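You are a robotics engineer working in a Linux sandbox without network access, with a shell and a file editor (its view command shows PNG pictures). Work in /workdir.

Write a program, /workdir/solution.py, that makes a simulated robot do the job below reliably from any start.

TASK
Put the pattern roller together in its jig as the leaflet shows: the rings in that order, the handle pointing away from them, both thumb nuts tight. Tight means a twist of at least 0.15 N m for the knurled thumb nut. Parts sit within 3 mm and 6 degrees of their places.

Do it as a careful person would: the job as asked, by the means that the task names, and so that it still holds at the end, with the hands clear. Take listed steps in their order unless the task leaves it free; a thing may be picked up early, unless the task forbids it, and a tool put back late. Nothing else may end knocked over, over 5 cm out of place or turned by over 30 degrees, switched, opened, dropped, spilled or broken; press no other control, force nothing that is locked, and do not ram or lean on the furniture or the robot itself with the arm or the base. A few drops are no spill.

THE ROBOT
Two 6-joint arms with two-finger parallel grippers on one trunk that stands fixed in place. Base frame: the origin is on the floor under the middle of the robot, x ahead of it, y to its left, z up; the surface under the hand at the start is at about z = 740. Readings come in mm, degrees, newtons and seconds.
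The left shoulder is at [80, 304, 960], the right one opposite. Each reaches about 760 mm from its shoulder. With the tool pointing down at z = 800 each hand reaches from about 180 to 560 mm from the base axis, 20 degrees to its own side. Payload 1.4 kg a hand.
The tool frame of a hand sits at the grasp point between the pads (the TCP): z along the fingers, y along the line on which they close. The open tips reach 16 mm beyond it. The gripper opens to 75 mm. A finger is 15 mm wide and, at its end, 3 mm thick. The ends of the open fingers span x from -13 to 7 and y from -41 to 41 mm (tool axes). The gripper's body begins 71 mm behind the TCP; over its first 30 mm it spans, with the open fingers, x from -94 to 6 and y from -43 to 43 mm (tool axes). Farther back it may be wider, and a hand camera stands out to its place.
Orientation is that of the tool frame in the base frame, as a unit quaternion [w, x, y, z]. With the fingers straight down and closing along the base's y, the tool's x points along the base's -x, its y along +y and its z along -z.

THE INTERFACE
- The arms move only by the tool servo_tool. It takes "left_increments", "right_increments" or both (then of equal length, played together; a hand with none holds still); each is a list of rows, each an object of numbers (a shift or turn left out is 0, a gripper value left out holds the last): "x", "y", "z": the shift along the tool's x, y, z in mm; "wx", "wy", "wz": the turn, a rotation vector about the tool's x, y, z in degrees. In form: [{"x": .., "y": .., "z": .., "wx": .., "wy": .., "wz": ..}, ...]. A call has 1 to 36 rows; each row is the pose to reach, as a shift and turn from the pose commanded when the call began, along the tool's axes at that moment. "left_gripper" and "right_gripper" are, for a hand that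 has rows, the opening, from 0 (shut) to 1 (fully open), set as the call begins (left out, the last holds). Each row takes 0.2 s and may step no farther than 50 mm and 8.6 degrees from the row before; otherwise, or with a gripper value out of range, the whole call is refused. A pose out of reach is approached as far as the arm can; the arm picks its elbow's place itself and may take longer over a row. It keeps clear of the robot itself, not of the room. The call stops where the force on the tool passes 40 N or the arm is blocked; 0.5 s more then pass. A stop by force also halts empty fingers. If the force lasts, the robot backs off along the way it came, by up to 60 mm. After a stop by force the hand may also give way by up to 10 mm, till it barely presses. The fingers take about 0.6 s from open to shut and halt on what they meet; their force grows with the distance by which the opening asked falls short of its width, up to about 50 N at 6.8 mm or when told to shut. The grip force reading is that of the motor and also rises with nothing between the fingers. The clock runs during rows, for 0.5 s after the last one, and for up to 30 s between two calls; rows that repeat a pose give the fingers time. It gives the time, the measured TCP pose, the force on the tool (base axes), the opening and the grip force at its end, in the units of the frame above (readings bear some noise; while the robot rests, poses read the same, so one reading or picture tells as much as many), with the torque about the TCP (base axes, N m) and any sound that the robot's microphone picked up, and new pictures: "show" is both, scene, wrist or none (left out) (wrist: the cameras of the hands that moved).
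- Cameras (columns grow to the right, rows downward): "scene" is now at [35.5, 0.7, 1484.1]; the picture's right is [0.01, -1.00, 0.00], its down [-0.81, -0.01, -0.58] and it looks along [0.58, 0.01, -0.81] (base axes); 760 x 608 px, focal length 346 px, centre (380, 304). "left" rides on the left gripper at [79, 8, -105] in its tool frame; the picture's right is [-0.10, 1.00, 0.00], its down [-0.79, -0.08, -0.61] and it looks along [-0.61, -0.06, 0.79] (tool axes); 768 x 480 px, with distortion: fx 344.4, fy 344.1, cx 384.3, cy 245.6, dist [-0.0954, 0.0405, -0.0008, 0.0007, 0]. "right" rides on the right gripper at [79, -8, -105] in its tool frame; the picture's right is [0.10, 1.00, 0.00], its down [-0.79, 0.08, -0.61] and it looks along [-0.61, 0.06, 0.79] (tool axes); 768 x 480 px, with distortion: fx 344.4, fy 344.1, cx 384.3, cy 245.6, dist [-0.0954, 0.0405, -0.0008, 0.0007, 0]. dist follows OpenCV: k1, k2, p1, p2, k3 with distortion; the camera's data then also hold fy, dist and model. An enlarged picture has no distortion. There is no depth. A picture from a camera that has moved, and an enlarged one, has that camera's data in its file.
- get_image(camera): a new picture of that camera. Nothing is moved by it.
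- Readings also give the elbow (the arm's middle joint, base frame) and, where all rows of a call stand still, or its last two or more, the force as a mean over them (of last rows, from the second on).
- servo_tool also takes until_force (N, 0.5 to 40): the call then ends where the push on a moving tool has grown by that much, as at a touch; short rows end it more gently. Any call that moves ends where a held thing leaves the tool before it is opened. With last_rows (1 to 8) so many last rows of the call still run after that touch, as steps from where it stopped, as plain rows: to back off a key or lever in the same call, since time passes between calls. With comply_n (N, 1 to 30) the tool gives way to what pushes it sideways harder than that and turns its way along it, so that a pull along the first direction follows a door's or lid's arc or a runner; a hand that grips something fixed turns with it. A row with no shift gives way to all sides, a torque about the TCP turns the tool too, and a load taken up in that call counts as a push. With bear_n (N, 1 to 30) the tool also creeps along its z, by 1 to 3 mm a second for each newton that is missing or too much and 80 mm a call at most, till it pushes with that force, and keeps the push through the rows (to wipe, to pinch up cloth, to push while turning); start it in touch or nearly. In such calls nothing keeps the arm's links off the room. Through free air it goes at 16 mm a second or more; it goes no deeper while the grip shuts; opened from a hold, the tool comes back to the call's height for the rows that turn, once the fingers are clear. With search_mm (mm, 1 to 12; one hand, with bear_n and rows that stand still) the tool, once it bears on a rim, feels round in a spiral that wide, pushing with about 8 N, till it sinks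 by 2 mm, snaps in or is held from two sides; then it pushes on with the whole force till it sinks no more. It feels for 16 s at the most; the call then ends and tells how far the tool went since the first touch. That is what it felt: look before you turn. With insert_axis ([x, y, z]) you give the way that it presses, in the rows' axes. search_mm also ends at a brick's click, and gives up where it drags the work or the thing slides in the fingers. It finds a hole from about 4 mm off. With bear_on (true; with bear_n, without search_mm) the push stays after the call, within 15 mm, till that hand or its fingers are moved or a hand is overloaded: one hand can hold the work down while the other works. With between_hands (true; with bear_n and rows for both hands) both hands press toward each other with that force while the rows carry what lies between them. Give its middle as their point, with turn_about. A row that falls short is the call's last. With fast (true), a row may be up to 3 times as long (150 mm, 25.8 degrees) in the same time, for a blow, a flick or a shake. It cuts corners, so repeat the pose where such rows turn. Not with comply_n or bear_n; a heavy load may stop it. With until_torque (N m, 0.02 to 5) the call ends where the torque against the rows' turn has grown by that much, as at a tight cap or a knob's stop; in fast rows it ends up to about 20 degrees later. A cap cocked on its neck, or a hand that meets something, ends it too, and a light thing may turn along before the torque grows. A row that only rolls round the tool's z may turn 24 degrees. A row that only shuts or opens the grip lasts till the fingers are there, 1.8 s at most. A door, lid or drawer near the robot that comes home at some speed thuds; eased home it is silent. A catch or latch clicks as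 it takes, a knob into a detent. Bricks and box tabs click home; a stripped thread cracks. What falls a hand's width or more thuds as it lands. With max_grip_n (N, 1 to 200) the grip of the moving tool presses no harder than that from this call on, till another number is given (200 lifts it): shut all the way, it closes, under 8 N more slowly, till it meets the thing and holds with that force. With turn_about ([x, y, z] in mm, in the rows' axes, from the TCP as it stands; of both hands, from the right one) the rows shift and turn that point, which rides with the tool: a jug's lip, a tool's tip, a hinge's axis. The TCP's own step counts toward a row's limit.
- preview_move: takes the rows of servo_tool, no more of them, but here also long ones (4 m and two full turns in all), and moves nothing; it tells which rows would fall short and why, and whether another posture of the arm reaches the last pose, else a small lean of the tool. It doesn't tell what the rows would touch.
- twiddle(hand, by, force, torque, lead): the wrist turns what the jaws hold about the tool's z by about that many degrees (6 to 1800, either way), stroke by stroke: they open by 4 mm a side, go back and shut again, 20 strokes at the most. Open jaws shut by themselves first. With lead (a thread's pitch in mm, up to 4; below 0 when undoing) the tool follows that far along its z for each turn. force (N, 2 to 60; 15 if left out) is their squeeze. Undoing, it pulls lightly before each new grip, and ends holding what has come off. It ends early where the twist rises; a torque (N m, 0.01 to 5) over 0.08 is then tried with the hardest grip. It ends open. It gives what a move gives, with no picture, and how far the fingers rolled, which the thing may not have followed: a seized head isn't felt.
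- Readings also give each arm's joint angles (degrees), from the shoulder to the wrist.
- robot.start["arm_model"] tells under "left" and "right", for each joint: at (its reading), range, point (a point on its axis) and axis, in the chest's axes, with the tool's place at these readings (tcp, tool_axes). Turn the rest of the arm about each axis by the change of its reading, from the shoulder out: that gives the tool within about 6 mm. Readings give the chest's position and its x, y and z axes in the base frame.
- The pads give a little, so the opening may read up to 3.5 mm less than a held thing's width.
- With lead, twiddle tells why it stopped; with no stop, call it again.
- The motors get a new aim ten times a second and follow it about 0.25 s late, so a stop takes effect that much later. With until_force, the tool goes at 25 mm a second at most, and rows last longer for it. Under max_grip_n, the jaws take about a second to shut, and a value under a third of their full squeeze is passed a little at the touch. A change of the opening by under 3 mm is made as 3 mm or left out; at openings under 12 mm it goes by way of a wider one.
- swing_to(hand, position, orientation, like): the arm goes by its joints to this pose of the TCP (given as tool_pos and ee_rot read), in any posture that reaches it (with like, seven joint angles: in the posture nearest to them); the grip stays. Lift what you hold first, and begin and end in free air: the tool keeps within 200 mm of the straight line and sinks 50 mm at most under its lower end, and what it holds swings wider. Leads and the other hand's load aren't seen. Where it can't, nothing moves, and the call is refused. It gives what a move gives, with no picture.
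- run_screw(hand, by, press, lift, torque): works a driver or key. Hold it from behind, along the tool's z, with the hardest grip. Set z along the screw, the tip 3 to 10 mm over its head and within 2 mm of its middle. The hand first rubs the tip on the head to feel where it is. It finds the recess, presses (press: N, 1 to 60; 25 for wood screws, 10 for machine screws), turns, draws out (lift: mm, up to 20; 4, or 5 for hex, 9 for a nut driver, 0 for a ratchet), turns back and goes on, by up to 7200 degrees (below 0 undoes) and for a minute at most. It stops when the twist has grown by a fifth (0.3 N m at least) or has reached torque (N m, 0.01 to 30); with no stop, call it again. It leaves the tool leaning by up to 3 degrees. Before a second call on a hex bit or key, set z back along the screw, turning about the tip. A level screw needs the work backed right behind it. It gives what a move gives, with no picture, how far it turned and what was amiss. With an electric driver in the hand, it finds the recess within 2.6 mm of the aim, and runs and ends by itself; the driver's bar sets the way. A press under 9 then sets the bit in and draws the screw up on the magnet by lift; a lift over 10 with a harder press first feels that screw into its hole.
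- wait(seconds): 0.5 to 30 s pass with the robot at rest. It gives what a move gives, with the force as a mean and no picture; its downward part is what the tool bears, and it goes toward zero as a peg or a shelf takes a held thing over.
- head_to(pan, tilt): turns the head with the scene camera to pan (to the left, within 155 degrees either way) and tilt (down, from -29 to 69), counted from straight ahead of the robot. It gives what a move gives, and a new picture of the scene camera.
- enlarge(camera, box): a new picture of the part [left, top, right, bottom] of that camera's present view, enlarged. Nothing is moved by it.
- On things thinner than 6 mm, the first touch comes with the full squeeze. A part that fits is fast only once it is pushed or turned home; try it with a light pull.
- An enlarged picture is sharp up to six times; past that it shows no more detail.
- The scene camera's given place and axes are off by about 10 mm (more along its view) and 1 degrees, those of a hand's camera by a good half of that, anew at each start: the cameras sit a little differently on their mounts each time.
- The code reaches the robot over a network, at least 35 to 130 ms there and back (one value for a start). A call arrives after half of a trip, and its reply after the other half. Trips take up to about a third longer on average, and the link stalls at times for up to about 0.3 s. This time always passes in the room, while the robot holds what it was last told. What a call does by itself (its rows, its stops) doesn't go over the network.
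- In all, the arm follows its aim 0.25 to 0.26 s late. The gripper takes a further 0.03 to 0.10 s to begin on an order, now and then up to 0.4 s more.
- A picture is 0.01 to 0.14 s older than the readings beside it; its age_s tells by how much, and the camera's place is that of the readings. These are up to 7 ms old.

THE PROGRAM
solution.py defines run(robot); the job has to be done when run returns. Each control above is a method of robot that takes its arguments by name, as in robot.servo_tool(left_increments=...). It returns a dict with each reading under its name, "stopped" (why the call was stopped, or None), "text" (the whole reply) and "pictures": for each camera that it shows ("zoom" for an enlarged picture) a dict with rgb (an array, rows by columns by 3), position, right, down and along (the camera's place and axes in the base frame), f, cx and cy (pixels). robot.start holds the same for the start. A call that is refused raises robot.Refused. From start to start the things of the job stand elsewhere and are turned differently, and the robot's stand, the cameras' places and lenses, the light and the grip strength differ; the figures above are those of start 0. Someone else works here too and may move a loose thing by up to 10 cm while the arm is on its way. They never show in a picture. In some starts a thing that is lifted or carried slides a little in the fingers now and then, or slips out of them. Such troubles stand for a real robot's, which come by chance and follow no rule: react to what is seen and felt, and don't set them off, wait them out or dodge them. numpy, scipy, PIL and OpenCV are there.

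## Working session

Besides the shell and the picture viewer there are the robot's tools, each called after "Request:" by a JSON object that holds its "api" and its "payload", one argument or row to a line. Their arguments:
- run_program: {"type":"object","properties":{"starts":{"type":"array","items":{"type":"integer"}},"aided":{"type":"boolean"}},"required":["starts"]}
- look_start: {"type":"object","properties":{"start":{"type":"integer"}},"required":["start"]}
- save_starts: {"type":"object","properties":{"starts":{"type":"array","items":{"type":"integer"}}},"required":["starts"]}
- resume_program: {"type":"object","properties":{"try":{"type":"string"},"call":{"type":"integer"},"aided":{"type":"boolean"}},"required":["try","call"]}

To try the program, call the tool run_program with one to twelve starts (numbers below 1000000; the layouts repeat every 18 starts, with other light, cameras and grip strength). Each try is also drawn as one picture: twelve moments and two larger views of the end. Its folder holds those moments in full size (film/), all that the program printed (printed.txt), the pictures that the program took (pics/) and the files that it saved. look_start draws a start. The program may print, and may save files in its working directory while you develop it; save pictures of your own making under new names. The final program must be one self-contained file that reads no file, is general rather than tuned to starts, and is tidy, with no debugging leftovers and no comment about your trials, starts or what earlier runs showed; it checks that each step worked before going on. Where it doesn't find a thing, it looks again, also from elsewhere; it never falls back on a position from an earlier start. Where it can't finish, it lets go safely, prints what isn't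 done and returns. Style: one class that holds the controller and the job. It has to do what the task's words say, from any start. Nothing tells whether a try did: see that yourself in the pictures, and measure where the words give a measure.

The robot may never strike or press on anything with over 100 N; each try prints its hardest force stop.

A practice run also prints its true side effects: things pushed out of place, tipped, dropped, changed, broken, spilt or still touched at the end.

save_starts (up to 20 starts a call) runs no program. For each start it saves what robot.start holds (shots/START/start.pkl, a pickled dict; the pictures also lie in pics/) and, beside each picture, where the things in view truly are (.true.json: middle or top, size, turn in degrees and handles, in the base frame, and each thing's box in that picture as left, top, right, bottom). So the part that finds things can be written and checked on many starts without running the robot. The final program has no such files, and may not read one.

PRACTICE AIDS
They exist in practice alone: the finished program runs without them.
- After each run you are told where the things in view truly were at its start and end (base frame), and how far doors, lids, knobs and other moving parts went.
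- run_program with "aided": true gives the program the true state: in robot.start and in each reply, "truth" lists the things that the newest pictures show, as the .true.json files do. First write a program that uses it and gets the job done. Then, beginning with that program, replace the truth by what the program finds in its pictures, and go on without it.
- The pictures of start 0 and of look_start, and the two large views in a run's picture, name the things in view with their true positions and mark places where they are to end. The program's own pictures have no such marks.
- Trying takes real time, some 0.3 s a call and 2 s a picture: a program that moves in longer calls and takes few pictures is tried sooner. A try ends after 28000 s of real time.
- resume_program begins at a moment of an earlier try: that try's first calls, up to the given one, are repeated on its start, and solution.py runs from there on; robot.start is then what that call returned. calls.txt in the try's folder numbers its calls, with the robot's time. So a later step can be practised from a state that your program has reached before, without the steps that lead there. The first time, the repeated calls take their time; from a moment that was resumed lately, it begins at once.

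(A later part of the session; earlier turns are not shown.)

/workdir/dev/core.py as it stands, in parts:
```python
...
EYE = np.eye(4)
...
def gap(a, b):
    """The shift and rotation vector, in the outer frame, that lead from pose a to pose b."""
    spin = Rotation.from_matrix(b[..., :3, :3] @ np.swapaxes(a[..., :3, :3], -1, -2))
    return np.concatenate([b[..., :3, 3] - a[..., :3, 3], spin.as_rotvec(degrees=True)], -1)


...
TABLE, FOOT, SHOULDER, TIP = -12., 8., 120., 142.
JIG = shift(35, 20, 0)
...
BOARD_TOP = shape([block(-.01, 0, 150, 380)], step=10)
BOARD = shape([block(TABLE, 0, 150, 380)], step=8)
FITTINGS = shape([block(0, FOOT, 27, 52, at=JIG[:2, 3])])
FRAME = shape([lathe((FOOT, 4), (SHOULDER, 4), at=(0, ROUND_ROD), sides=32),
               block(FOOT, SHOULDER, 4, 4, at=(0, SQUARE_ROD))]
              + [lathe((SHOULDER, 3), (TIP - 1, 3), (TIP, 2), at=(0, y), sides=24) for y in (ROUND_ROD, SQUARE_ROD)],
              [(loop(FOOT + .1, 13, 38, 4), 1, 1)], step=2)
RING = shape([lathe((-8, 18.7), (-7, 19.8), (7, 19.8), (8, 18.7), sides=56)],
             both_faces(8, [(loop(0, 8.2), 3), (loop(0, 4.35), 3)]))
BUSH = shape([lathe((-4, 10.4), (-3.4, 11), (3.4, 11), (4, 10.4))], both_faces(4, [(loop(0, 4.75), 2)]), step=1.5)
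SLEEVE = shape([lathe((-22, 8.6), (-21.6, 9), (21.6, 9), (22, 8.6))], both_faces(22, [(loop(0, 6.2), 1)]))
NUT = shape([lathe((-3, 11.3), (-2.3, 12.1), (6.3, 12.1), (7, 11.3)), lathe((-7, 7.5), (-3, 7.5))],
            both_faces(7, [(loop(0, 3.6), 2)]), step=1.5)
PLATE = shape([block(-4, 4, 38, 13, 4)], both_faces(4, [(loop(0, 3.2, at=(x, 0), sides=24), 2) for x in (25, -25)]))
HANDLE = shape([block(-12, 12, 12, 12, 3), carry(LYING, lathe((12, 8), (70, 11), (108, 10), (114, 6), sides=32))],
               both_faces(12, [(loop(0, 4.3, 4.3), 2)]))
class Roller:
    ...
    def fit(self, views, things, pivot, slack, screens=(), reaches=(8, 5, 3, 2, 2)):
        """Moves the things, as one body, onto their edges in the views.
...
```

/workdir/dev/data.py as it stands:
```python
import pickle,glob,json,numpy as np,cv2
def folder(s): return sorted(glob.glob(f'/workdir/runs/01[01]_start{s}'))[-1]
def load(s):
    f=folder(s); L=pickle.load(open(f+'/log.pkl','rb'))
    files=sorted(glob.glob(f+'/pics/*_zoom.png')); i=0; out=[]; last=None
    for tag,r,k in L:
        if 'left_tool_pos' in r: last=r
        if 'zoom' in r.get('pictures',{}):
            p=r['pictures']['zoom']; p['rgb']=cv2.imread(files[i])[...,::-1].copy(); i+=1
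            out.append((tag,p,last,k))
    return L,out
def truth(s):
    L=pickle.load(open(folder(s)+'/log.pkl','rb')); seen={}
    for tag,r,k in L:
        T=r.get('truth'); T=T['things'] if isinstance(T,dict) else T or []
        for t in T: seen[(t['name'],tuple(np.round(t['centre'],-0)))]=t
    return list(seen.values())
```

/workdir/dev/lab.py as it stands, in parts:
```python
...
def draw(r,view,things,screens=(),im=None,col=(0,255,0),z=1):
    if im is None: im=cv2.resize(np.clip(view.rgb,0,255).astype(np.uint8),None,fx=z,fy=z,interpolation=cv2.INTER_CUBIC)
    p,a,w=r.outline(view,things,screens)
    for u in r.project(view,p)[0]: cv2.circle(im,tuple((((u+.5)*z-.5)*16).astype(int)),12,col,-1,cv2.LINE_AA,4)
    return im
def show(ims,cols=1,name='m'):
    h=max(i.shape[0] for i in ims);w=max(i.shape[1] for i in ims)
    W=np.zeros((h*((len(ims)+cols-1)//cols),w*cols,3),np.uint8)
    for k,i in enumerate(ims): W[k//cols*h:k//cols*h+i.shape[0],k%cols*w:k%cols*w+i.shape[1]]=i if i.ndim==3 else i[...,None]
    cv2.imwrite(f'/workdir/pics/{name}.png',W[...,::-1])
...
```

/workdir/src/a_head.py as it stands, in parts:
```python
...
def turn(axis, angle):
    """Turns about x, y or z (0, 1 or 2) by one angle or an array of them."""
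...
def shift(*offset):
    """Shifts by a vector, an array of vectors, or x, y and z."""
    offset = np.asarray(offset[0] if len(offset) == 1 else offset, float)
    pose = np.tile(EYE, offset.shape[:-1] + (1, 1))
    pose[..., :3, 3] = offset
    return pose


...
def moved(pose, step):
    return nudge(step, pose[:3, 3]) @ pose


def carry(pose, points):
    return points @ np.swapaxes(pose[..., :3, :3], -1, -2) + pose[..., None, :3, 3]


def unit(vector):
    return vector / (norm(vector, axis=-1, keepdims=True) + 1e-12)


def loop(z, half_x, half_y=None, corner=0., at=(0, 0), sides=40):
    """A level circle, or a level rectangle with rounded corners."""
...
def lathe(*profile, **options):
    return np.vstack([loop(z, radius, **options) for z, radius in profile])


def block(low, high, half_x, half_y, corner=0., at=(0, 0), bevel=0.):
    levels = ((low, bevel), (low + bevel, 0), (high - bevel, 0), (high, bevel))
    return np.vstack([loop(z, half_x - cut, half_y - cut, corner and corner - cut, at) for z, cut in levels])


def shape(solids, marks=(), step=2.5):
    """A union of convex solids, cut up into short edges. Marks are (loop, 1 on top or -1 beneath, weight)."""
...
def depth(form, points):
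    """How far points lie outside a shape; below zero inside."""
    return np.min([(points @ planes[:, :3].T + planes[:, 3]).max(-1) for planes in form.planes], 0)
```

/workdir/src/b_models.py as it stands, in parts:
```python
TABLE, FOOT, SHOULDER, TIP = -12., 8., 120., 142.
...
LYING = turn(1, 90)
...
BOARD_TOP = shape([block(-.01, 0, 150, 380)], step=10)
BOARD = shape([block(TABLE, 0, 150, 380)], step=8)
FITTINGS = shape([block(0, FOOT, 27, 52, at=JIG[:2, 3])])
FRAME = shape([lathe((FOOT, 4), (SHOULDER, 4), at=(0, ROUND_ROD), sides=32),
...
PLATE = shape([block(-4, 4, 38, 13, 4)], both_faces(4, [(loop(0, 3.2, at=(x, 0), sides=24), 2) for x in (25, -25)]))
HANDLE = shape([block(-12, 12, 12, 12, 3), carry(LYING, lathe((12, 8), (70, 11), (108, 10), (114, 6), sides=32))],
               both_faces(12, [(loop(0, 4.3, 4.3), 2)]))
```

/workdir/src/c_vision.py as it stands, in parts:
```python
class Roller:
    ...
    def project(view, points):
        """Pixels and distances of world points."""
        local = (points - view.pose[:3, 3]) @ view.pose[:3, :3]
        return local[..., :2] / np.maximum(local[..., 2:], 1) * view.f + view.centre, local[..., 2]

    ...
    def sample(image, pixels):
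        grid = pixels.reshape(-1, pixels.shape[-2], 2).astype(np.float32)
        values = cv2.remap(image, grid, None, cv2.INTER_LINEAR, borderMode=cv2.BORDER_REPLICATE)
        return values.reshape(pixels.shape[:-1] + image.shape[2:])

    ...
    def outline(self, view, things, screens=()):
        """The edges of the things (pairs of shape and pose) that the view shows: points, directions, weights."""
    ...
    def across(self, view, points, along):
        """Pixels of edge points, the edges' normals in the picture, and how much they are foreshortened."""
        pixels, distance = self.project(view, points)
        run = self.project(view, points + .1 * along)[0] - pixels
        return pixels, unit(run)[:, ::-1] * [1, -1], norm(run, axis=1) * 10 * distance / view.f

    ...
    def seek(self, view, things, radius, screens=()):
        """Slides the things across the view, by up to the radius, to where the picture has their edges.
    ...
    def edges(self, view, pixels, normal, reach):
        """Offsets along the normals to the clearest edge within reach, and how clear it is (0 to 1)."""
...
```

View /workdir/pics/m.png

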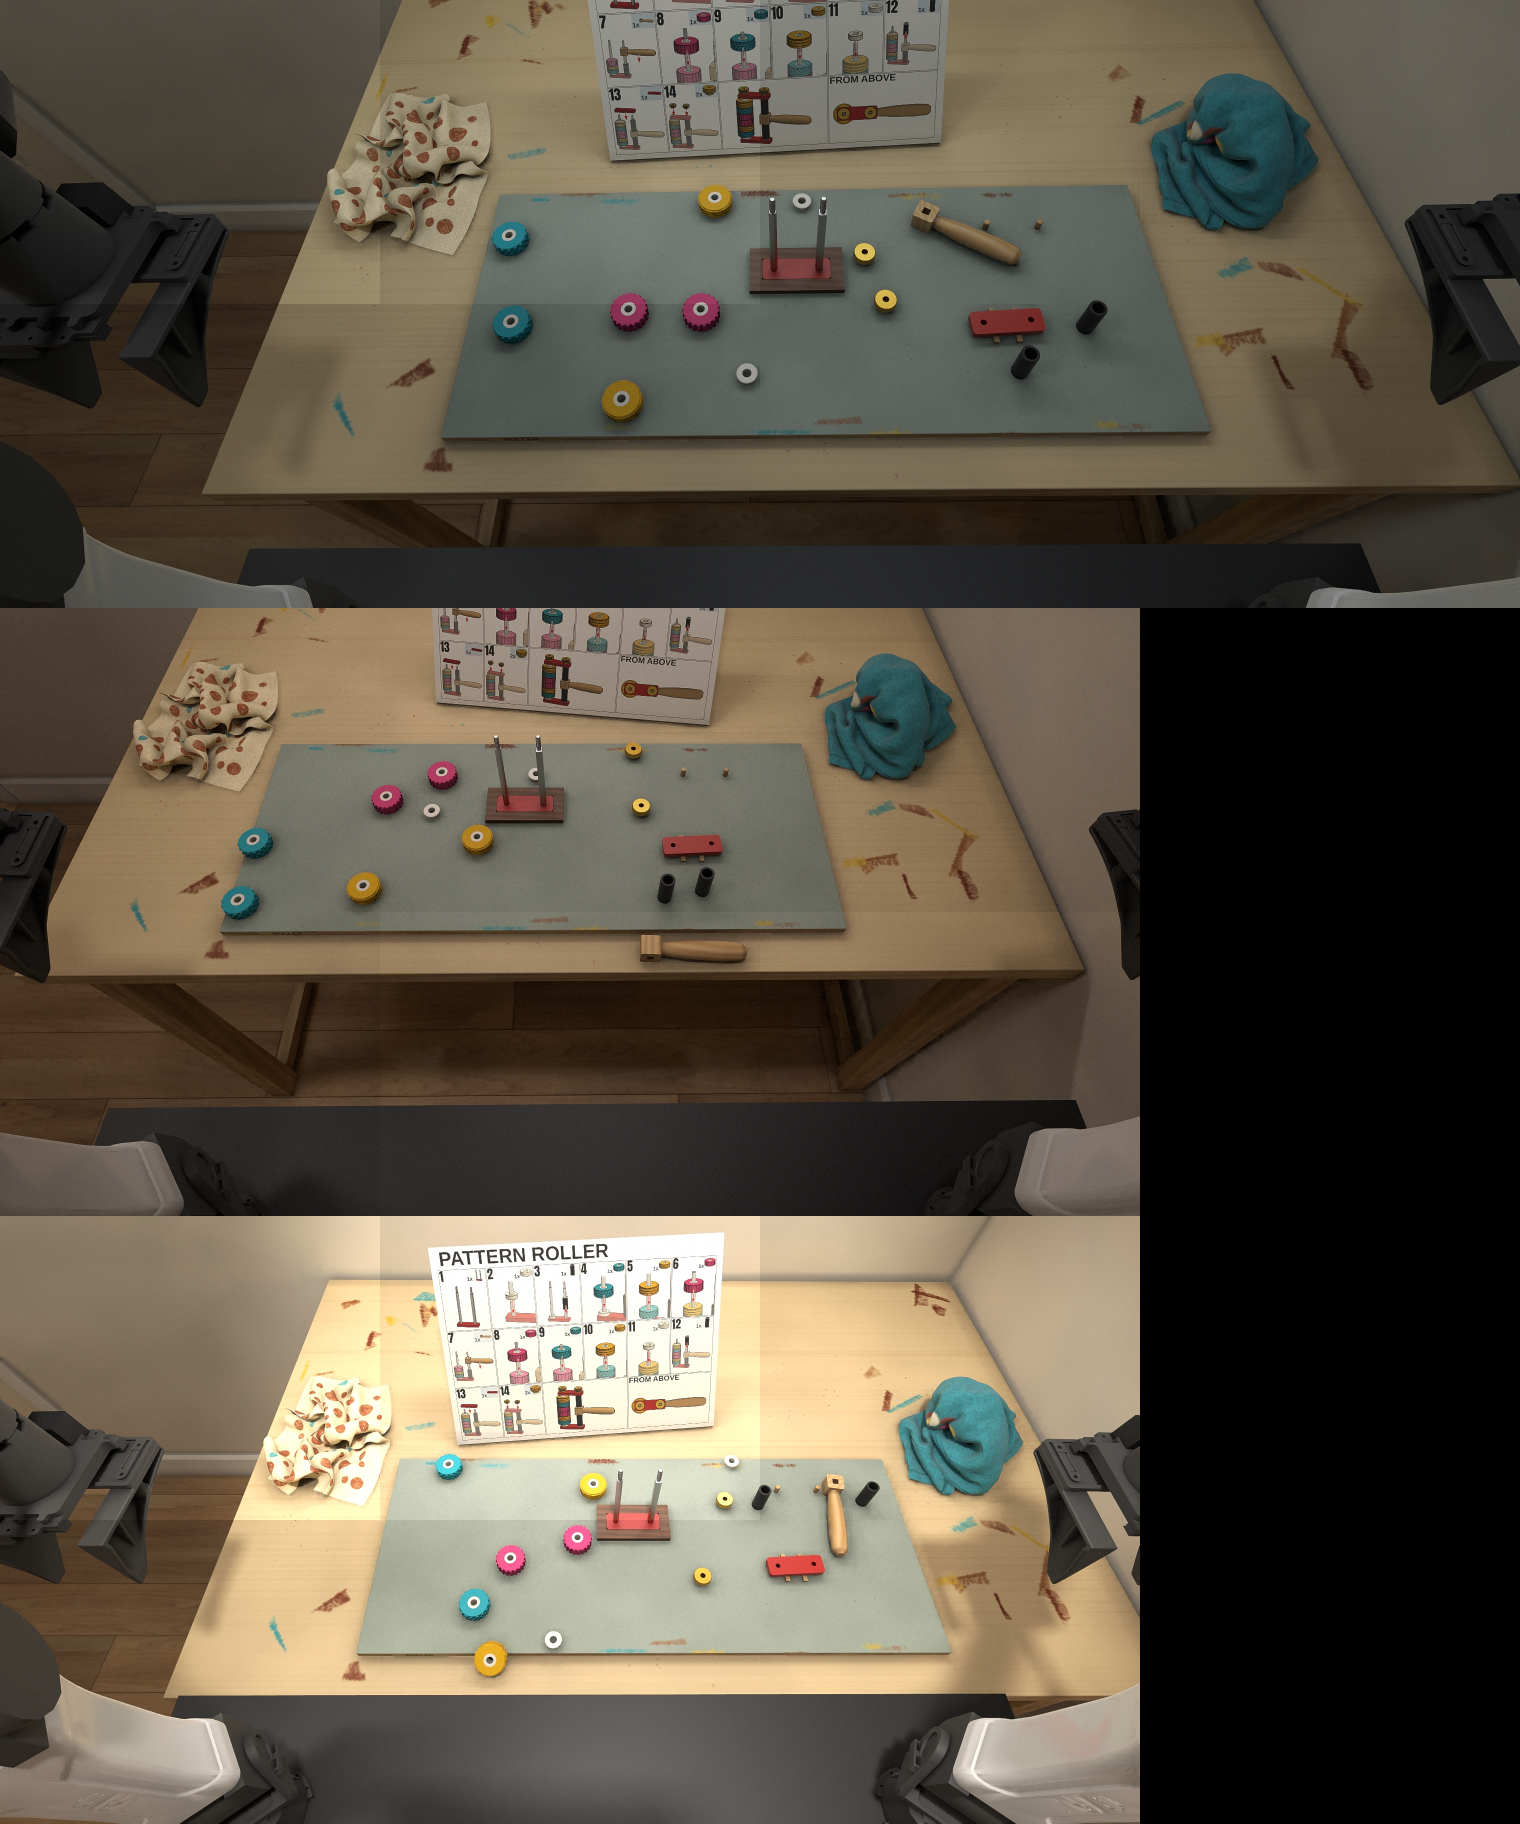

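```bash
cd /workdir; cat > src/d_scene.py <<'EOF'
    # ---------------------------------------------------------------- the scene camera

    @staticmethod
    def as_view(picture, pose=None, gain=1.):
        if pose is None:
            pose = shift(picture['position'])
            axes = np.array([picture['right'], picture['down'], picture['along']]).T
            pose[:3, :3] = Rotation.from_matrix(axes).as_matrix()
        return Record(rgb=(picture['rgb'] * gain).astype(np.float32), pose=pose, f=picture['f'],
                      centre=np.array([picture['cx'], picture['cy']]), cache={})

    def mosaic(self, whole, corners):
        """The part of the scene camera's view that holds the corners, stitched from enlarged pictures."""
        size = np.array(whole.rgb.shape[1::-1])
        tile, pixels = size // 4, self.project(whole, corners)[0].clip(0, size)
        count = np.ceil(np.ptp(pixels, axis=0) / tile).astype(int)
        first = np.clip((pixels.min(0) + pixels.max(0) - count * tile) / 2, 0, size - count * tile).astype(int)
        rows = []
        for row in range(count[1]):
            rows.append([])
            for column in range(count[0]):
                left, top = map(int, first + tile * (column, row))
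                box = [left, top, left + int(tile[0]), top + int(tile[1])]
                piece = self.as_view(self.robot.enlarge(camera='scene', box=box)['pictures']['zoom'])
                small = cv2.resize(piece.rgb, tuple(map(int, tile)), interpolation=cv2.INTER_AREA)
                plain = whole.rgb[box[1]:box[3], box[0]:box[2]]
                fair = (np.maximum(small, plain) < 245) & (small > 15)
                rows[-1].append(piece.rgb * np.median(plain[fair] / small[fair]))
                if not row and not column:
                    view = piece
        view.rgb, view.pose = np.vstack([np.hstack(row) for row in rows]), whole.pose
        return view

    def find_board(self, view):
        """The board's pose in the frame of the view, or None. It is the large oblong less red than the table."""
        x, y = np.mgrid[100:850:5, -700:700:5]
        pixels = self.project(view, np.dstack([x, y, np.full(x.shape, self.bench - TABLE)]))[0]
        soft = cv2.GaussianBlur(view.rgb, (0, 0), 1.5) + 5
        redness = np.log(soft[..., 0] / soft[..., 1])
        plan = self.sample(redness, pixels).clip(*np.percentile(redness, (3, 90)))
        inner, outer = cv2.blur(plan, (152, 60)), cv2.blur(plan, (164, 72))
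        spot = np.unravel_index((outer - inner).argmax(), plan.shape)
        border = (outer[spot] * 164 * 72 - inner[spot] * 152 * 60) / (164 * 72 - 152 * 60)
        mask = cv2.GaussianBlur((redness < (border + inner[spot]) / 2) * np.float32(200), (0, 0), 3)
        stencil = Record(**{**vars(view), 'rgb': np.dstack([mask] * 3)})
        pose = shift(x[spot], y[spot], self.bench - TABLE)
        slack = (30, 30, 30, 2, 2, 5)
        pose = self.fit([stencil], [(BOARD_TOP, pose)], pose[:3, 3], slack, reaches=(60, 40, 20, 10, 5))[0] @ pose
        motion, share, _ = self.fit([view], self.fixed(pose), pose[:3, 3], slack, reaches=(4, 3, 2, 2))
        return motion @ pose if share > .35 else None

    @staticmethod
    def fixed(board=EYE):
        return [(BOARD, board), (FITTINGS, board), (FRAME, board @ JIG)]

    def white_gain(self, view):
        """The gains that turn the board's top into a set grey."""
        x, y = np.mgrid[-140:141:10, -370:371:10]
        pixels, distance = self.project(view, np.dstack([x, y, 0 * x]))
        shown = (distance > 0) & (pixels > 0).all(-1) & (pixels < view.rgb.shape[1::-1]).all(-1)
        return 128 / np.median(self.sample(view.rgb, pixels)[shown], axis=0)

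EOF
cat > dev/fake.py <<'EOF'
from lab import *
class Fake:
    def __init__(s,start):
        s.L,s.o=data.load(start); s.start=s.L[0][1]; s.tiles=[(p,k['box']) for t,p,r,k in s.o if t=='tile']
        f=sorted(glob.glob(data.folder(start)+'/pics/*_scene.png'))[-1]
        s.whole=[r for t,r,k in s.L if t=='head_to'][0]['pictures']['scene']; s.whole['rgb']=cv2.imread(f)[...,::-1].copy()
    def enlarge(s,camera,box):
        p,b=min(s.tiles,key=lambda t:np.abs(np.array(t[1])-box).sum()); return {'pictures':{'zoom':p}}
def scene(s):
    r=Roller.__new__(Roller); r.robot=Fake(s); r.bench=740.
    v=r.mosaic(r.as_view(r.robot.whole),np.array([[x,y,740] for x in(200,760) for y in(-560,600)]))
    B=r.find_board(v); v.pose=inv(B)@v.pose; r.base=inv(B); v.rgb*=r.white_gain(v).astype(np.float32)
    return r,v,B
def truthparts(s):
    T=data.truth(s); b=np.array([t for t in T if 'board' in t['name']][0]['centre']); b[2]=752; out=[]
    for t in T:
        k=[n for n in('teal p','yellow','pink','bush','sleeve','nut','plate','handle') if n in t['name']]
        if not k: continue
        k=k[0].split()[0]; P=shift(np.array(t['centre'])-b)@turn(2,t['yaw'])
        if k=='handle': P=P@shift(-51,0,0)
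        if not any(o[0]==k and norm(o[1][:3,3]-P[:3,3])<15 for o in out): out.append((k,P,t['tilt']))
    return b,out
EOF
cat > dev/t2.py <<'EOF'
from fake import *
import pickle
FORM=dict(teal=RING,yellow=RING,pink=RING,bush=BUSH,sleeve=SLEEVE,nut=NUT,plate=PLATE,handle=HANDLE)
ims=[];C={}
for s in range(18,36):
    t0=time.time();r,v,B=scene(s); b,parts=truthparts(s); t1=time.time()-t0
    things=[(FORM[k],P) for k,P,t in parts if t==0]
    M,sh,_=r.fit([v],things,np.zeros(3),(30,30,30,2,2,5),r.fixed())
    print(s,'%.1fs'%t1,gap(shift(b),B),'parts off',gap(EYE,M),'%.2f'%sh,len(parts))
    if s in(20,34): ims.append(draw(r,v,things+r.fixed())[380:940,600:2000])
    pts=dict(teal=loop(8,14),yellow=loop(8,14),pink=loop(8,14),bush=loop(4,7.5),sleeve=loop(0,3),nut=loop(7,7.5),plate=loop(4,15,8,3),handle=np.c_[np.linspace(20,100,20),np.zeros((20,2))])
    for k,P,t in parts:
        if t==0 or k=='handle': C.setdefault(k,[]).append(np.median(r.sample(v.rgb,r.project(v,carry(M@P,pts[k]))[0][None])[0],0))
    for k,p in (('table',[-190,0,-12]),('table',[0,430,-12]),('table',[-50,-420,-12]),('table',[165,-280,-12]),('board',[-120,350,0]),('board',[130,-350,0]),('jig',[14,20,8])):
        C.setdefault(k,[]).append(np.median(r.sample(v.rgb,r.project(v,loop(0,3)+p)[0][None])[0],0))
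show(ims)
for k,c in C.items():
    c=np.array(c)+8; f=np.c_[np.log(c[:,0]/c[:,1]),np.log(c[:,2]/c[:,1]),np.log(c.max(1)/136)]
    print(k,np.median(c-8,0),*np.percentile(f,(2,50,98),axis=0).T)
EOF
python3 dev/t2.py
```

```text
18 0.7s [-11.32  -0.61   4.89   0.15   0.2   -0.2 ] parts off [-0.86 -0.38  1.65 -0.1   0.   -0.06] 0.90 14
19 0.6s [ -9.3  -15.65  -2.19  -0.93   0.14   0.55] parts off [-0.12 -0.01  0.2   0.04 -0.12  0.01] 0.89 14
20 0.6s [ -2.31 -30.16  -7.72  -1.51  -0.27   0.01] parts off [-0.66 -0.12  1.33 -0.11 -0.06 -0.04] 0.88 14
21 0.6s [ 8.06  1.98 -7.28  0.48  0.24 -0.43] parts off [-0.49 -0.07  0.89 -0.11 -0.09 -0.05] 0.92 14
22 0.6s [-3.58 18.4  -4.63  1.3   0.47  0.19] parts off [-0.85 -0.31  1.4  -0.08 -0.01 -0.05] 0.92 14
23 0.6s [17.13  1.03 -0.17  0.93 -0.66  0.27] parts off [-0.61 -0.16  1.33 -0.09  0.02 -0.03] 0.91 14
24 0.6s [10.44 -5.46 -3.03 -0.41 -0.61 -0.55] parts off [-0.74 -0.32  1.38 -0.08 -0.   -0.05] 0.90 14
25 0.7s [-3.88 -1.89 -2.3   0.02  0.62  0.32] parts off [-0.8  -0.16  1.33 -0.07 -0.02 -0.05] 0.91 14
26 0.5s [12.61 11.22 -3.42  0.82 -0.56  0.09] parts off [-0.62 -0.17  1.23 -0.04  0.03 -0.01] 0.92 14
27 0.5s [15.6   0.49 -1.55  0.63 -0.71  0.58] parts off [-0.87 -0.32  1.35 -0.05  0.03 -0.05] 0.94 14
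28 0.5s [19.71  3.38  1.63  0.45 -0.97 -0.01] parts off [-0.81 -0.34  1.5  -0.09 -0.05 -0.05] 0.90 14
29 0.6s [ 0.99  2.67 -4.53  0.36  0.23 -0.12] parts off [-0.7  -0.17  1.26 -0.08 -0.02 -0.04] 0.91 14
30 0.5s [ -3.74  15.23 -14.14   0.55   0.4    0.92] parts off [-0.8  -0.19  1.37 -0.11 -0.04 -0.08] 0.89 14
31 0.6s [  0.23   6.74 -17.01   0.52   0.04  -0.1 ] parts off [-0.73 -0.22  1.34 -0.09 -0.03 -0.06] 0.89 14
32 0.5s [ 2.82 13.3  13.16  0.81 -0.49  0.29] parts off [-0.64 -0.29  1.36 -0.07 -0.04 -0.04] 0.89 14
33 0.6s [ 10.    -5.71 -14.12  -0.3   -0.32  -0.75] parts off [-0.73 -0.3   1.29 -0.04 -0.02 -0.03] 0.89 14
34 0.6s [  6.95  -5.01 -12.98   0.53   0.17   0.21] parts off [-0.4  -0.08  0.77 -0.08 -0.08 -0.05] 0.91 14
35 0.6s [  3.62 -18.31   9.09  -1.15  -0.19  -0.19] parts off [-0.63 -0.19  1.12 -0.03 -0.   -0.01] 0.88 14
bush [215.13 200.21 208.53] [-0.01  0.07  0.08] [0.03 0.04 0.13] [0.36 0.5  0.58]
teal [ 46.66 134.62 158.2 ] [-1.01 -0.96 -0.89] [0.15 0.16 0.17] [0.05 0.2  0.29]
yellow [192.1  139.56  38.68] [0.18 0.3  0.32] [-1.28 -1.16 -1.02] [0.27 0.39 0.49]
pink [190.29  65.42 118.38] [0.89 1.   1.04] [0.51 0.54 0.56] [0.29 0.38 0.42]
sleeve [26.36 25.14 24.69] [-0.    0.03  0.16] [-0.15 -0.02  0.02] [-1.53 -1.38 -1.12]
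handle [166.79 126.16  95.85] [0.21 0.25 0.28] [-0.27 -0.25 -0.21] [0.14 0.25 0.34]
plate [163.36  62.15  64.06] [0.77 0.87 1.02] [0.01 0.03 0.05] [0.19 0.23 0.26]
nut [229.85 183.43  86.82] [0.01 0.24 0.28] [-0.81 -0.76 -0.21] [0.18 0.56 0.8 ]
table [174.79 145.87 122.89] [0.14 0.17 0.25] [-0.68 -0.17 -0.14] [0.17 0.3  0.36]
board [122.99 124.42 122.45] [-0.35 -0.01  0.12] [-0.09 -0.    0.04] [-1.31 -0.03  0.14]
jig [100.77  76.5   71.92] [0.22 0.25 0.27] [-0.08 -0.06 -0.04] [-0.27 -0.22 -0.17]
```

View /workdir/pics/m.png

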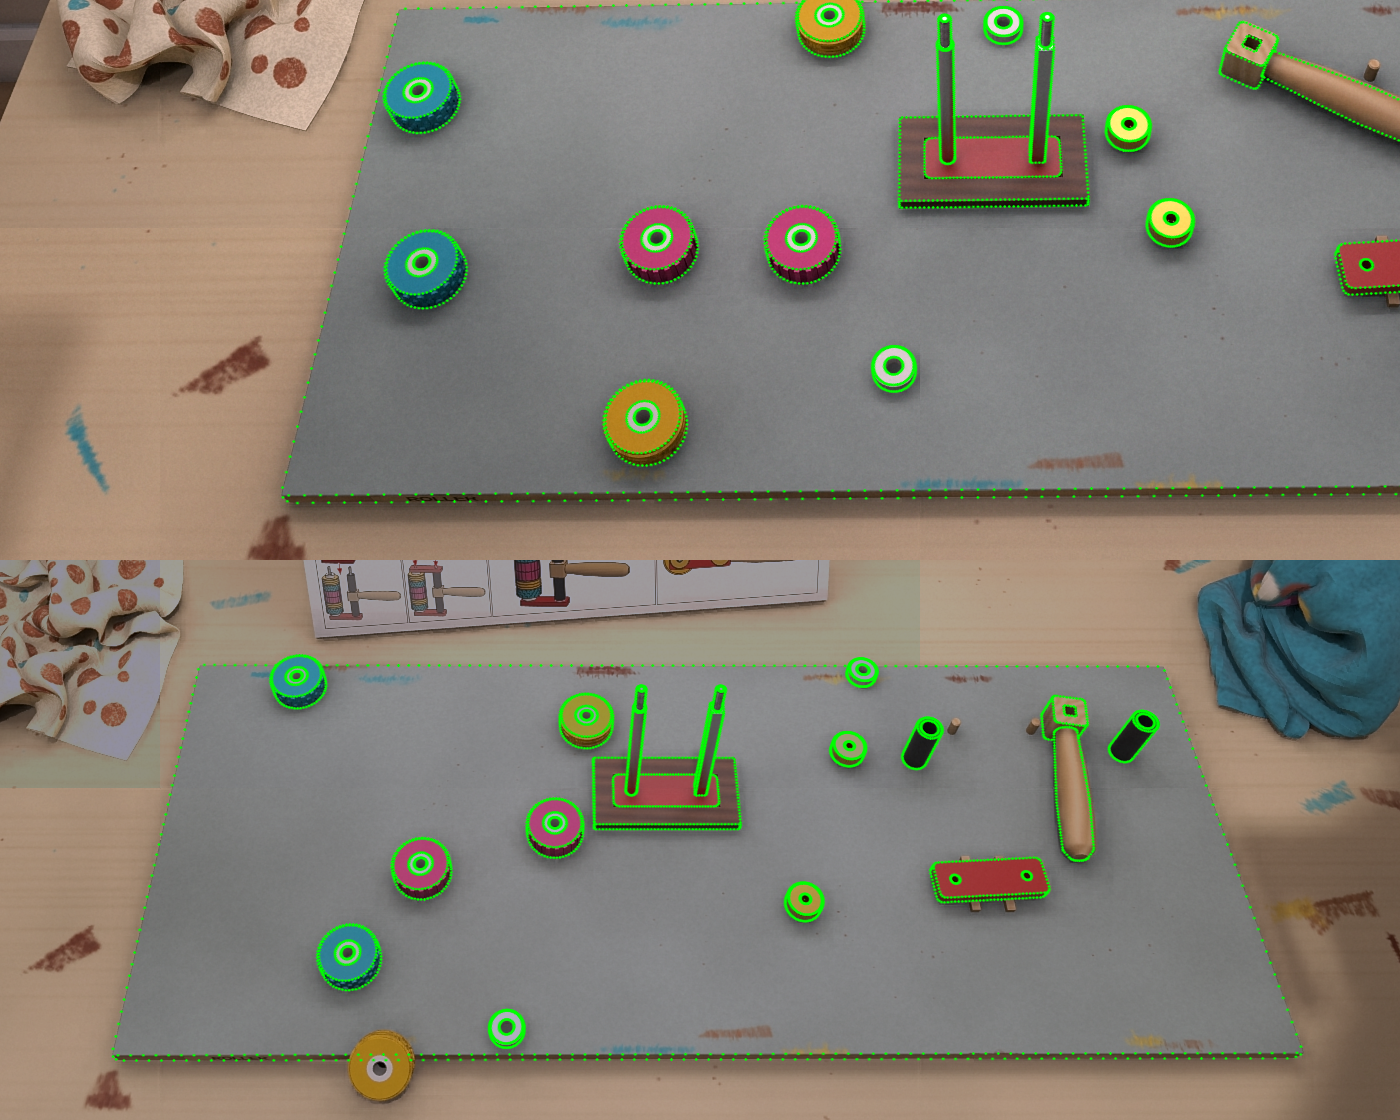

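```bash
cd /workdir; sed -i "s/centre=np.array(\[picture\['cx'\], picture\['cy'\]\]), cache/centre=np.array([picture['cx'], picture['cy']]) - .5, cache/" src/d_scene.py
cat >> dev/fake.py <<'EOF'
FORM=dict(teal=RING,yellow=RING,pink=RING,bush=BUSH,sleeve=SLEEVE,nut=NUT,plate=PLATE,handle=HANDLE)
def resid(r,v,form,P,screens=(),reach=3):
    """local points, local outward-ish offset vectors (mm)"""
    p,a,w=r.outline(v,[(form,P)],screens)
    if len(p)<3: return np.zeros((0,8))
    u,n,seen=r.across(v,p,a); off,st=r.edges(v,u,n,reach); d=r.project(v,p)[1]
    N=unit(np.c_[n,-(n*(u-v.centre)).sum(1)/v.f]@v.pose[:3,:3].T)
    return np.c_[carry(inv(P),p),N@P[:3,:3],off*d/v.f,st*(seen>.3)]
EOF
cat > dev/t3.py <<'EOF'
from fake import *
A={}
for s in range(18,36):
    r,v,B=scene(s); b,parts=truthparts(s)
    things=[(FORM[k],P) for k,P,t in parts if t==0]
    M,sh,_=r.fit([v],[t for t in things if t[0] in(RING,BUSH,NUT,SLEEVE,PLATE)] if 0 else [t for t in things if t[0] is not HANDLE],np.zeros(3),(30,30,30,2,2,5),r.fixed())
    v.pose=inv(M)@v.pose
    for n,(f,P) in dict(board=(BOARD,EYE),jig=(FITTINGS,EYE),frame=(FRAME,JIG)).items(): A.setdefault(n,[]).append(resid(r,v,f,P,things))
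    for k,P,t in parts:
        if k=='handle' and t==0: A.setdefault(k,[]).append(resid(r,v,HANDLE,P,reach=4))
for n in('board','jig'):
    a=np.vstack(A[n]); a=a[a[:,7]>.5]
    for ax in(0,1):
      for val in (a[:,ax].min(),a[:,ax].max()):
        for z in np.unique(a[:,2].round())[[0,-1]]:
            m=(abs(a[:,ax]-val)<.01)&(abs(a[:,2]-z)<.1)
            if m.sum()>20: print(n,ax,val,z,m.sum(),np.median(a[m,6]*np.sign(a[m,3+ax])).round(2))
a=np.vstack(A['handle']); a=a[(a[:,7]>.5)&(a[:,0]>12.5)]
for x in range(12,116,6):
    m=(a[:,0]>=x)&(a[:,0]<x+6); rr=np.hypot(a[m,1],a[m,2]); print(x+3,m.sum(),np.median(rr+a[m,6]*np.sign((a[m,1:3]*a[m,4:6]).sum(1))).round(2),end=' | ')
EOF
python3 dev/t3.py
```

```text
board 0 -150.0 -12.0 1630 0.56
board 0 -150.0 0.0 1616 0.12
board 0 150.0 0.0 1615 -0.28
board 1 -380.0 0.0 675 0.12
board 1 380.0 0.0 642 -0.16
jig 0 8.0 0.0 748 -0.29
jig 0 8.0 8.0 754 -0.6
jig 0 62.0 8.0 676 0.21
jig 1 -32.0 0.0 176 -0.59
jig 1 -32.0 8.0 396 -0.37
jig 1 72.0 0.0 44 0.55
jig 1 72.0 8.0 396 0.37
15 57 7.65 | 21 98 8.17 | 27 68 8.84 | 33 102 9.41 | 39 68 10.11 | 45 102 10.61 | 51 68 10.9 | 57 102 11.03 | 63 68 11.23 | 69 106 11.36 | 75 68 11.51 | 81 102 11.54 | 87 68 11.48 | 93 102 11.08 | 99 68 10.72 | 105 105 10.31 | 111 238 5.97 | 117 108 5.38 | 
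```

```bash
cd /workdir; cat > dev/t4.py <<'EOF'
from fake import *
ims=[]
for s,z in((25,5),(25,14),(28,5),(28,14),(22,5),(35,5)):
    r,v,B=scene(s); x,y=np.mgrid[130:-70:-.25,-140:-270:-.25]
    im=np.clip(r.sample(v.rgb,r.project(v,np.dstack([x,y,0*x+z]))[0]),0,255).astype(np.uint8)
    for X in range(-60,130,10): cv2.line(im,(0,(130-X)*4),(8,(130-X)*4),(255,255,0)); cv2.putText(im,str(X),(10,(130-X)*4+4),0,.35,(255,255,0))
    for Y in range(-260,-140,10): cv2.line(im,((-140-Y)*4,430),((-140-Y)*4,440),(255,255,0)); cv2.putText(im,str(-Y),((-140-Y)*4-10,450),0,.35,(255,255,0))
    ims.append(im)
show(ims[:4],4)
EOF
python3 dev/t4.py
```

```text
(no output)
```

View /workdir/pics/m.png

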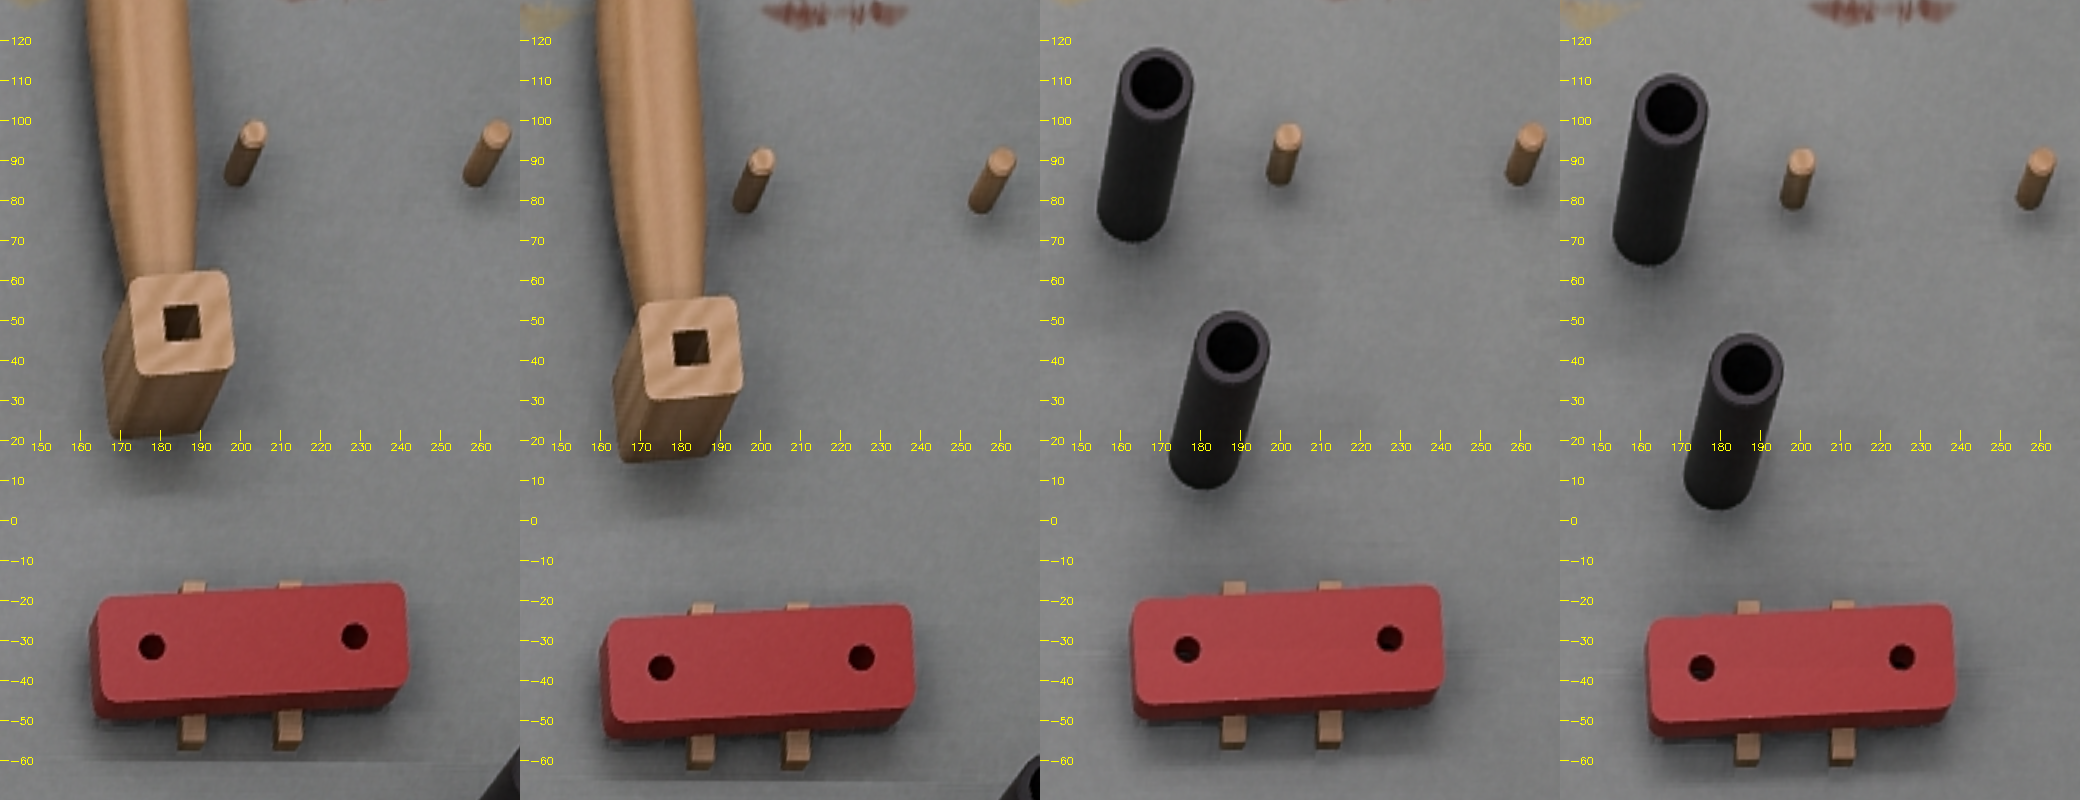

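```bash
cd /workdir; python3 - <<'EOF'
s=open('src/b_models.py').read()
s=s.replace("BOARD = shape([block(TABLE, 0, 150, 380)], step=8)","BOARD = shape([block(TABLE + .5, 0, 149.8, 379.8)], step=8)\nBENCH = shape([block(TABLE - 30, TABLE, 400, 600, at=(185, 0))], step=100)")
s=s.replace("FITTINGS = shape([block(0, FOOT, 27, 52, at=JIG[:2, 3])])","""FITTINGS = shape([block(0, FOOT, 27.4, 52.4, at=JIG[:2, 3])]
                 + [block(0, 5, 20, 3, at=(-35, y)) for y in (-188, -212)]
                 + [lathe((0, 3.5), (14, 3.5), at=(90, y), sides=16) for y in (-200, -260)])""")
s=s.replace("carry(LYING, lathe((12, 8), (70, 11), (108, 10), (114, 6), sides=32))]","""
                carry(LYING, lathe((12, 7.4), (45, 10.6), (81, 11.6), (105, 10.3), (111, 8), (114, 4), sides=32))]""").replace("3), \n","3),\n")
s=s.rstrip('\n')+'''


def poses(yaws, *tilts):
    return [turn(2, yaw) @ tilt for tilt in tilts for yaw in (yaws if abs(tilt[0, 2]) + abs(tilt[1, 2]) > .01 else [0])]


def kind(form, colour, count, width, rests, leans=()):
    """What is known of a kind of part: width is where it is gripped, rests and leans are how it may lie."""
    return Record(form=form, colour=colour, count=count, width=width, rests=rests, leans=leans)


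AROUND, HALF_AROUND = np.arange(0, 360, 30), np.arange(0, 180, 15)
DISC_RESTS = [EYE, *turn(2, HALF_AROUND) @ LYING]
DISC_LEANS = [*turn(2, AROUND) @ turn(1, 18), *turn(2, AROUND) @ turn(1, 35)]
KINDS = {
    'teal ring': kind(RING, 'teal', 2, 40, DISC_RESTS, DISC_LEANS),
    'pink ring': kind(RING, 'pink', 2, 40, DISC_RESTS, DISC_LEANS),
    'yellow ring': kind(RING, 'yellow', 2, 40, DISC_RESTS, DISC_LEANS),
    'sleeve': kind(SLEEVE, 'black', 2, 18, DISC_RESTS),
    'plate': kind(PLATE, 'red', 1, 26, [*turn(2, np.arange(0, 180, 6)), *turn(2, np.arange(0, 180, 10)) @ turn(0, 90)]),
    'handle': kind(HANDLE, 'wood', 1, 23, [pose @ turn(0, roll) for pose in turn(2, np.arange(0, 360, 6))
                                           for roll in (0, 90)]),
    'nut': kind(NUT, 'brass', 2, 24, [EYE, turn(1, 180), *turn(2, np.arange(0, 360, 20)) @ LYING],
                [*turn(2, AROUND) @ turn(1, 30), *turn(2, AROUND) @ turn(1, 150)]),
    'bush': kind(BUSH, 'white', 2, 22, DISC_RESTS, DISC_LEANS),
}


'''
a=s.index('def poses(');b=s.index('def kind(');s=s[:a]+s[b:]
open('src/b_models.py','w').write(s)
EOF
cat > src/e_parts.py <<'EOF'
    # ---------------------------------------------------------------- finding the parts

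    @staticmethod
    def coloured(rgb, colour):
        """Which pixels of a white-balanced picture have the colour."""
        red, green, blue = np.moveaxis(np.log(rgb + 8), -1, 0)
        warm, cold, light = red - green, blue - green, np.log((rgb.max(-1) + 8) / 136)
        return {
            'teal': lambda: warm < -.45,
            'pink': lambda: (warm > .5) & (cold > .27 * warm + .04),
            'red': lambda: (warm > .5) & (cold > -.3) & (cold < .27 * warm + .04),
            'yellow': lambda: (abs(warm - .25) < .32) & (cold < -.6),
            'brass': lambda: (abs(warm - .25) < .32) & ((cold < -.45) | (light > .62) & (cold < -.12)),
            'white': lambda: (abs(warm - .04) < .16) & (cold > -.09) & (light > .17),
            'black': lambda: (abs(warm) < .3) & (abs(cold) < .3) & (light < -.8),
            'wood': lambda: (warm > .17) & (warm < .5) & (cold < -.2) & (cold > -.6),
        }[colour]()

    def stencil(self, view, things, grow=0):
        """The pixels that the things cover."""
        mask = np.zeros(view.rgb.shape[:2], np.uint8)
        for form, pose in things:
            for points in form.solids:
                pixels, distance = self.project(view, carry(pose, points))
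                if distance.min() > 10:
                    hull = cv2.convexHull(pixels.round().astype(np.int32))
                    cv2.fillConvexPoly(mask, hull, 1)
                    if grow:
                        cv2.polylines(mask, [hull], True, 1, 2 * grow)
        return mask > 0

    def colour_share(self, view, name, pose, screens):
        """How much of the part's place in the picture has the part's colour."""
        form = KINDS[name].form
        pixels = self.project(view, carry(pose, form.corners))[0]
        low, high = (bound.clip(0, view.rgb.shape[1::-1]).astype(int) for bound in (pixels.min(0), pixels.max(0)))
        crop = Record(rgb=view.rgb[low[1]:high[1], low[0]:high[0]], pose=view.pose, f=view.f, centre=view.centre - low)
        if not crop.rgb.size:
            return 0.
        distance = norm(pose[:3, 3] - view.pose[:3, 3])
        nearer = [thing for thing in screens if norm(thing[1][:3, 3] - view.pose[:3, 3]) < distance]
        inside = self.stencil(crop, [(form, pose)]) & ~self.stencil(crop, nearer)
        return self.coloured(crop.rgb[inside], KINDS[name].colour).sum() / max(inside.sum(), 1)

    @staticmethod
    def clearance(form, pose):
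        """How far a part is from what it could lie on; below zero if sunk in."""
        skin = carry(pose, form.skin)
        return min(depth(support, skin).min() for support in (BENCH, BOARD, FITTINGS))

    def settle(self, name, pose, way, play):
        """Lays a measured part onto its support, by up to the play along the way; level if nearly so."""
        form = KINDS[name].form
        axis = abs(pose[2, :3]).argmax()
        lean = np.cross(pose[:3, axis] * np.sign(pose[2, axis]), UP)
        if form in (RING, BUSH, SLEEVE, NUT) and axis != 2:
            lean = unit(np.cross(UP, pose[:3, 2])) * pose[2, 2]
        if norm(lean) < .07:
            pose = moved(pose, np.r_[0, 0, 0, np.degrees(lean)])
        steps = np.linspace(-play, play, 41)
        room = np.array([self.clearance(form, shift(way * step) @ pose) for step in steps])
        touches = np.flatnonzero(np.diff(room > 0))
        if len(touches):
            k = touches[abs(steps[touches]).argmin()]
            pose = shift(way * (steps[k] + (steps[1] - steps[0]) * room[k] / (room[k] - room[k + 1]))) @ pose
        return pose

    def identify(self, view, name, pixel, screens):
        """The part's best pose around a pixel, and how well it agrees with the picture (0 to 1)."""
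        known = KINDS[name]
        middle = (known.form.corners.min(0) + known.form.corners.max(0)) / 2
        radius = 45 if name == 'handle' else 14

        def guess(attitude):
            height = -carry(attitude, known.form.corners)[:, 2].min()
            place = self.ground(view, pixel, height)
            if (abs(place[:2]) > (150, 380)).any():
                place = self.ground(view, pixel, height + TABLE)
            pose = shift(place) @ attitude @ shift(-middle)
            score, slide = self.seek(view, [(known.form, pose)], radius, screens)
            return score, slide @ pose

        best = (0., None)
        for attitudes in (known.rests, known.leans):
            for score, pose in sorted(map(guess, attitudes), key=lambda found: -found[0])[:3]:
                if score < .12:
                    break
                motion, share, _ = self.fit([view], [(known.form, pose)], pose[:3, 3], (8, 8, 8, 5, 5, 8), screens,
                                            reaches=(4, 3, 2, 2))
                pose = motion @ pose
                share *= min(1, self.colour_share(view, name, pose, screens) / .35)
                if share > best[0] + .02:
                    best = share, pose
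            if best[0] > .85:
                break
        if best[1] is None:
            return best
        return best[0], self.settle(name, best[1], unit(best[1][:3, 3] - view.pose[:3, 3]), 14)

    def detect(self, view, name, wanted, screens):
        """Up to so many poses of this kind of part on the table, apart from the screens."""
        known = KINDS[name]
        x, y = np.mgrid[-215:235:2, -590:591:2]
        pixels, distance = self.project(view, np.dstack([x, y, np.full(x.shape, 8.)]))
        shown = (distance > 0) & (pixels > 0).all(-1) & (pixels < view.rgb.shape[1::-1]).all(-1)
        free = self.sample(self.stencil(view, screens, 2).astype(np.float32), pixels) < .5
        plan = (self.coloured(self.sample(view.rgb, pixels), known.colour) & shown & free).astype(np.float32)
        spread = known.width / 6
        ground = cv2.blur(plan, (61, 61) if name == 'handle' else (41, 41))
        plan = cv2.GaussianBlur(plan, (0, 0), spread) - 1.5 * ground
        found = []
        for _ in range(wanted + 6):
            spot = np.unravel_index(plan.argmax(), plan.shape)
            if plan[spot] < .1 or sum(share > .7 for share, _ in found) == wanted:
                break
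            share, pose = self.identify(view, name, pixels[spot], screens)
            plan[np.hypot(x - x[spot], y - y[spot]) < known.width * .6 + 10] = 0
            if share > .5 and all(norm(pose[:3, 3] - other[:3, 3]) > 12 for _, other in found):
                found.append((share, pose))
        return sorted(found, key=lambda item: -item[0])[:wanted]

EOF
cat > dev/t5.py <<'EOF'
from fake import *
ims=[]
for s in map(int,sys.argv[1:]) if len(sys.argv)>1 else range(18,36):
    r,v,B=scene(s); b,parts=truthparts(s); t0=time.time()
    screens=[(FITTINGS,EYE),(FRAME,JIG)]; line=''
    for name,k in KINDS.items():
        f=r.detect(v,name,k.count,screens+[(BOARD,EYE)][:0])
        if len(f)<k.count: line+=f' MISSING {name}'
        for sh,P in f:
            screens.append((k.form,P))
            kk,Q,t=min([p for p in parts if p[0] in name],key=lambda p:norm(p[1][:3,3]-P[:3,3]))
            e=P[:3,3]-Q[:3,3]; tilt=np.degrees(np.arccos(min(1,abs(P[2,2]) if name!='nut' else P[2,2])))
            if norm(e)>1.3 or abs(tilt-t)>1.5 or sh<.75: line+=f' [{name} {sh:.2f} {e} {tilt:.0f}/{t}]'
    print(s,'%.1fs'%(time.time()-t0),line)
    ims.append(draw(r,v,screens))
if len(sys.argv)>1: show([i[250:1000,300:2100] for i in ims])
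EOF
python3 dev/t5.py
```

```text
Traceback (most recent call last):
  File "/workdir/dev/t5.py", line 7, in <module>
    f=r.detect(v,name,k.count,screens+[(BOARD,EYE)][:0])
  File "/workdir/dev/core.py", line 501, in detect
    share, pose = self.identify(view, name, pixels[spot], screens)
                  ~~~~~~~~~~~~~^^^^^^^^^^^^^^^^^^^^^^^^^^^^^^^^^^^
  File "/workdir/dev/core.py", line 483, in identify
    return best[0], self.settle(name, best[1], unit(best[1][:3, 3] - view.pose[:3, 3]), 14)
                    ~~~~~~~~~~~^^^^^^^^^^^^^^^^^^^^^^^^^^^^^^^^^^^^^^^^^^^^^^^^^^^^^^^^^^^^
  File "/workdir/dev/core.py", line 441, in settle
    if form in (RING, BUSH, SLEEVE, NUT) and axis != 2:
       ^^^^^^^^^^^^^^^^^^^^^^^^^^^^^^^^^
ValueError: operands could not be broadcast together with shapes (170,4) (122,4) 
```

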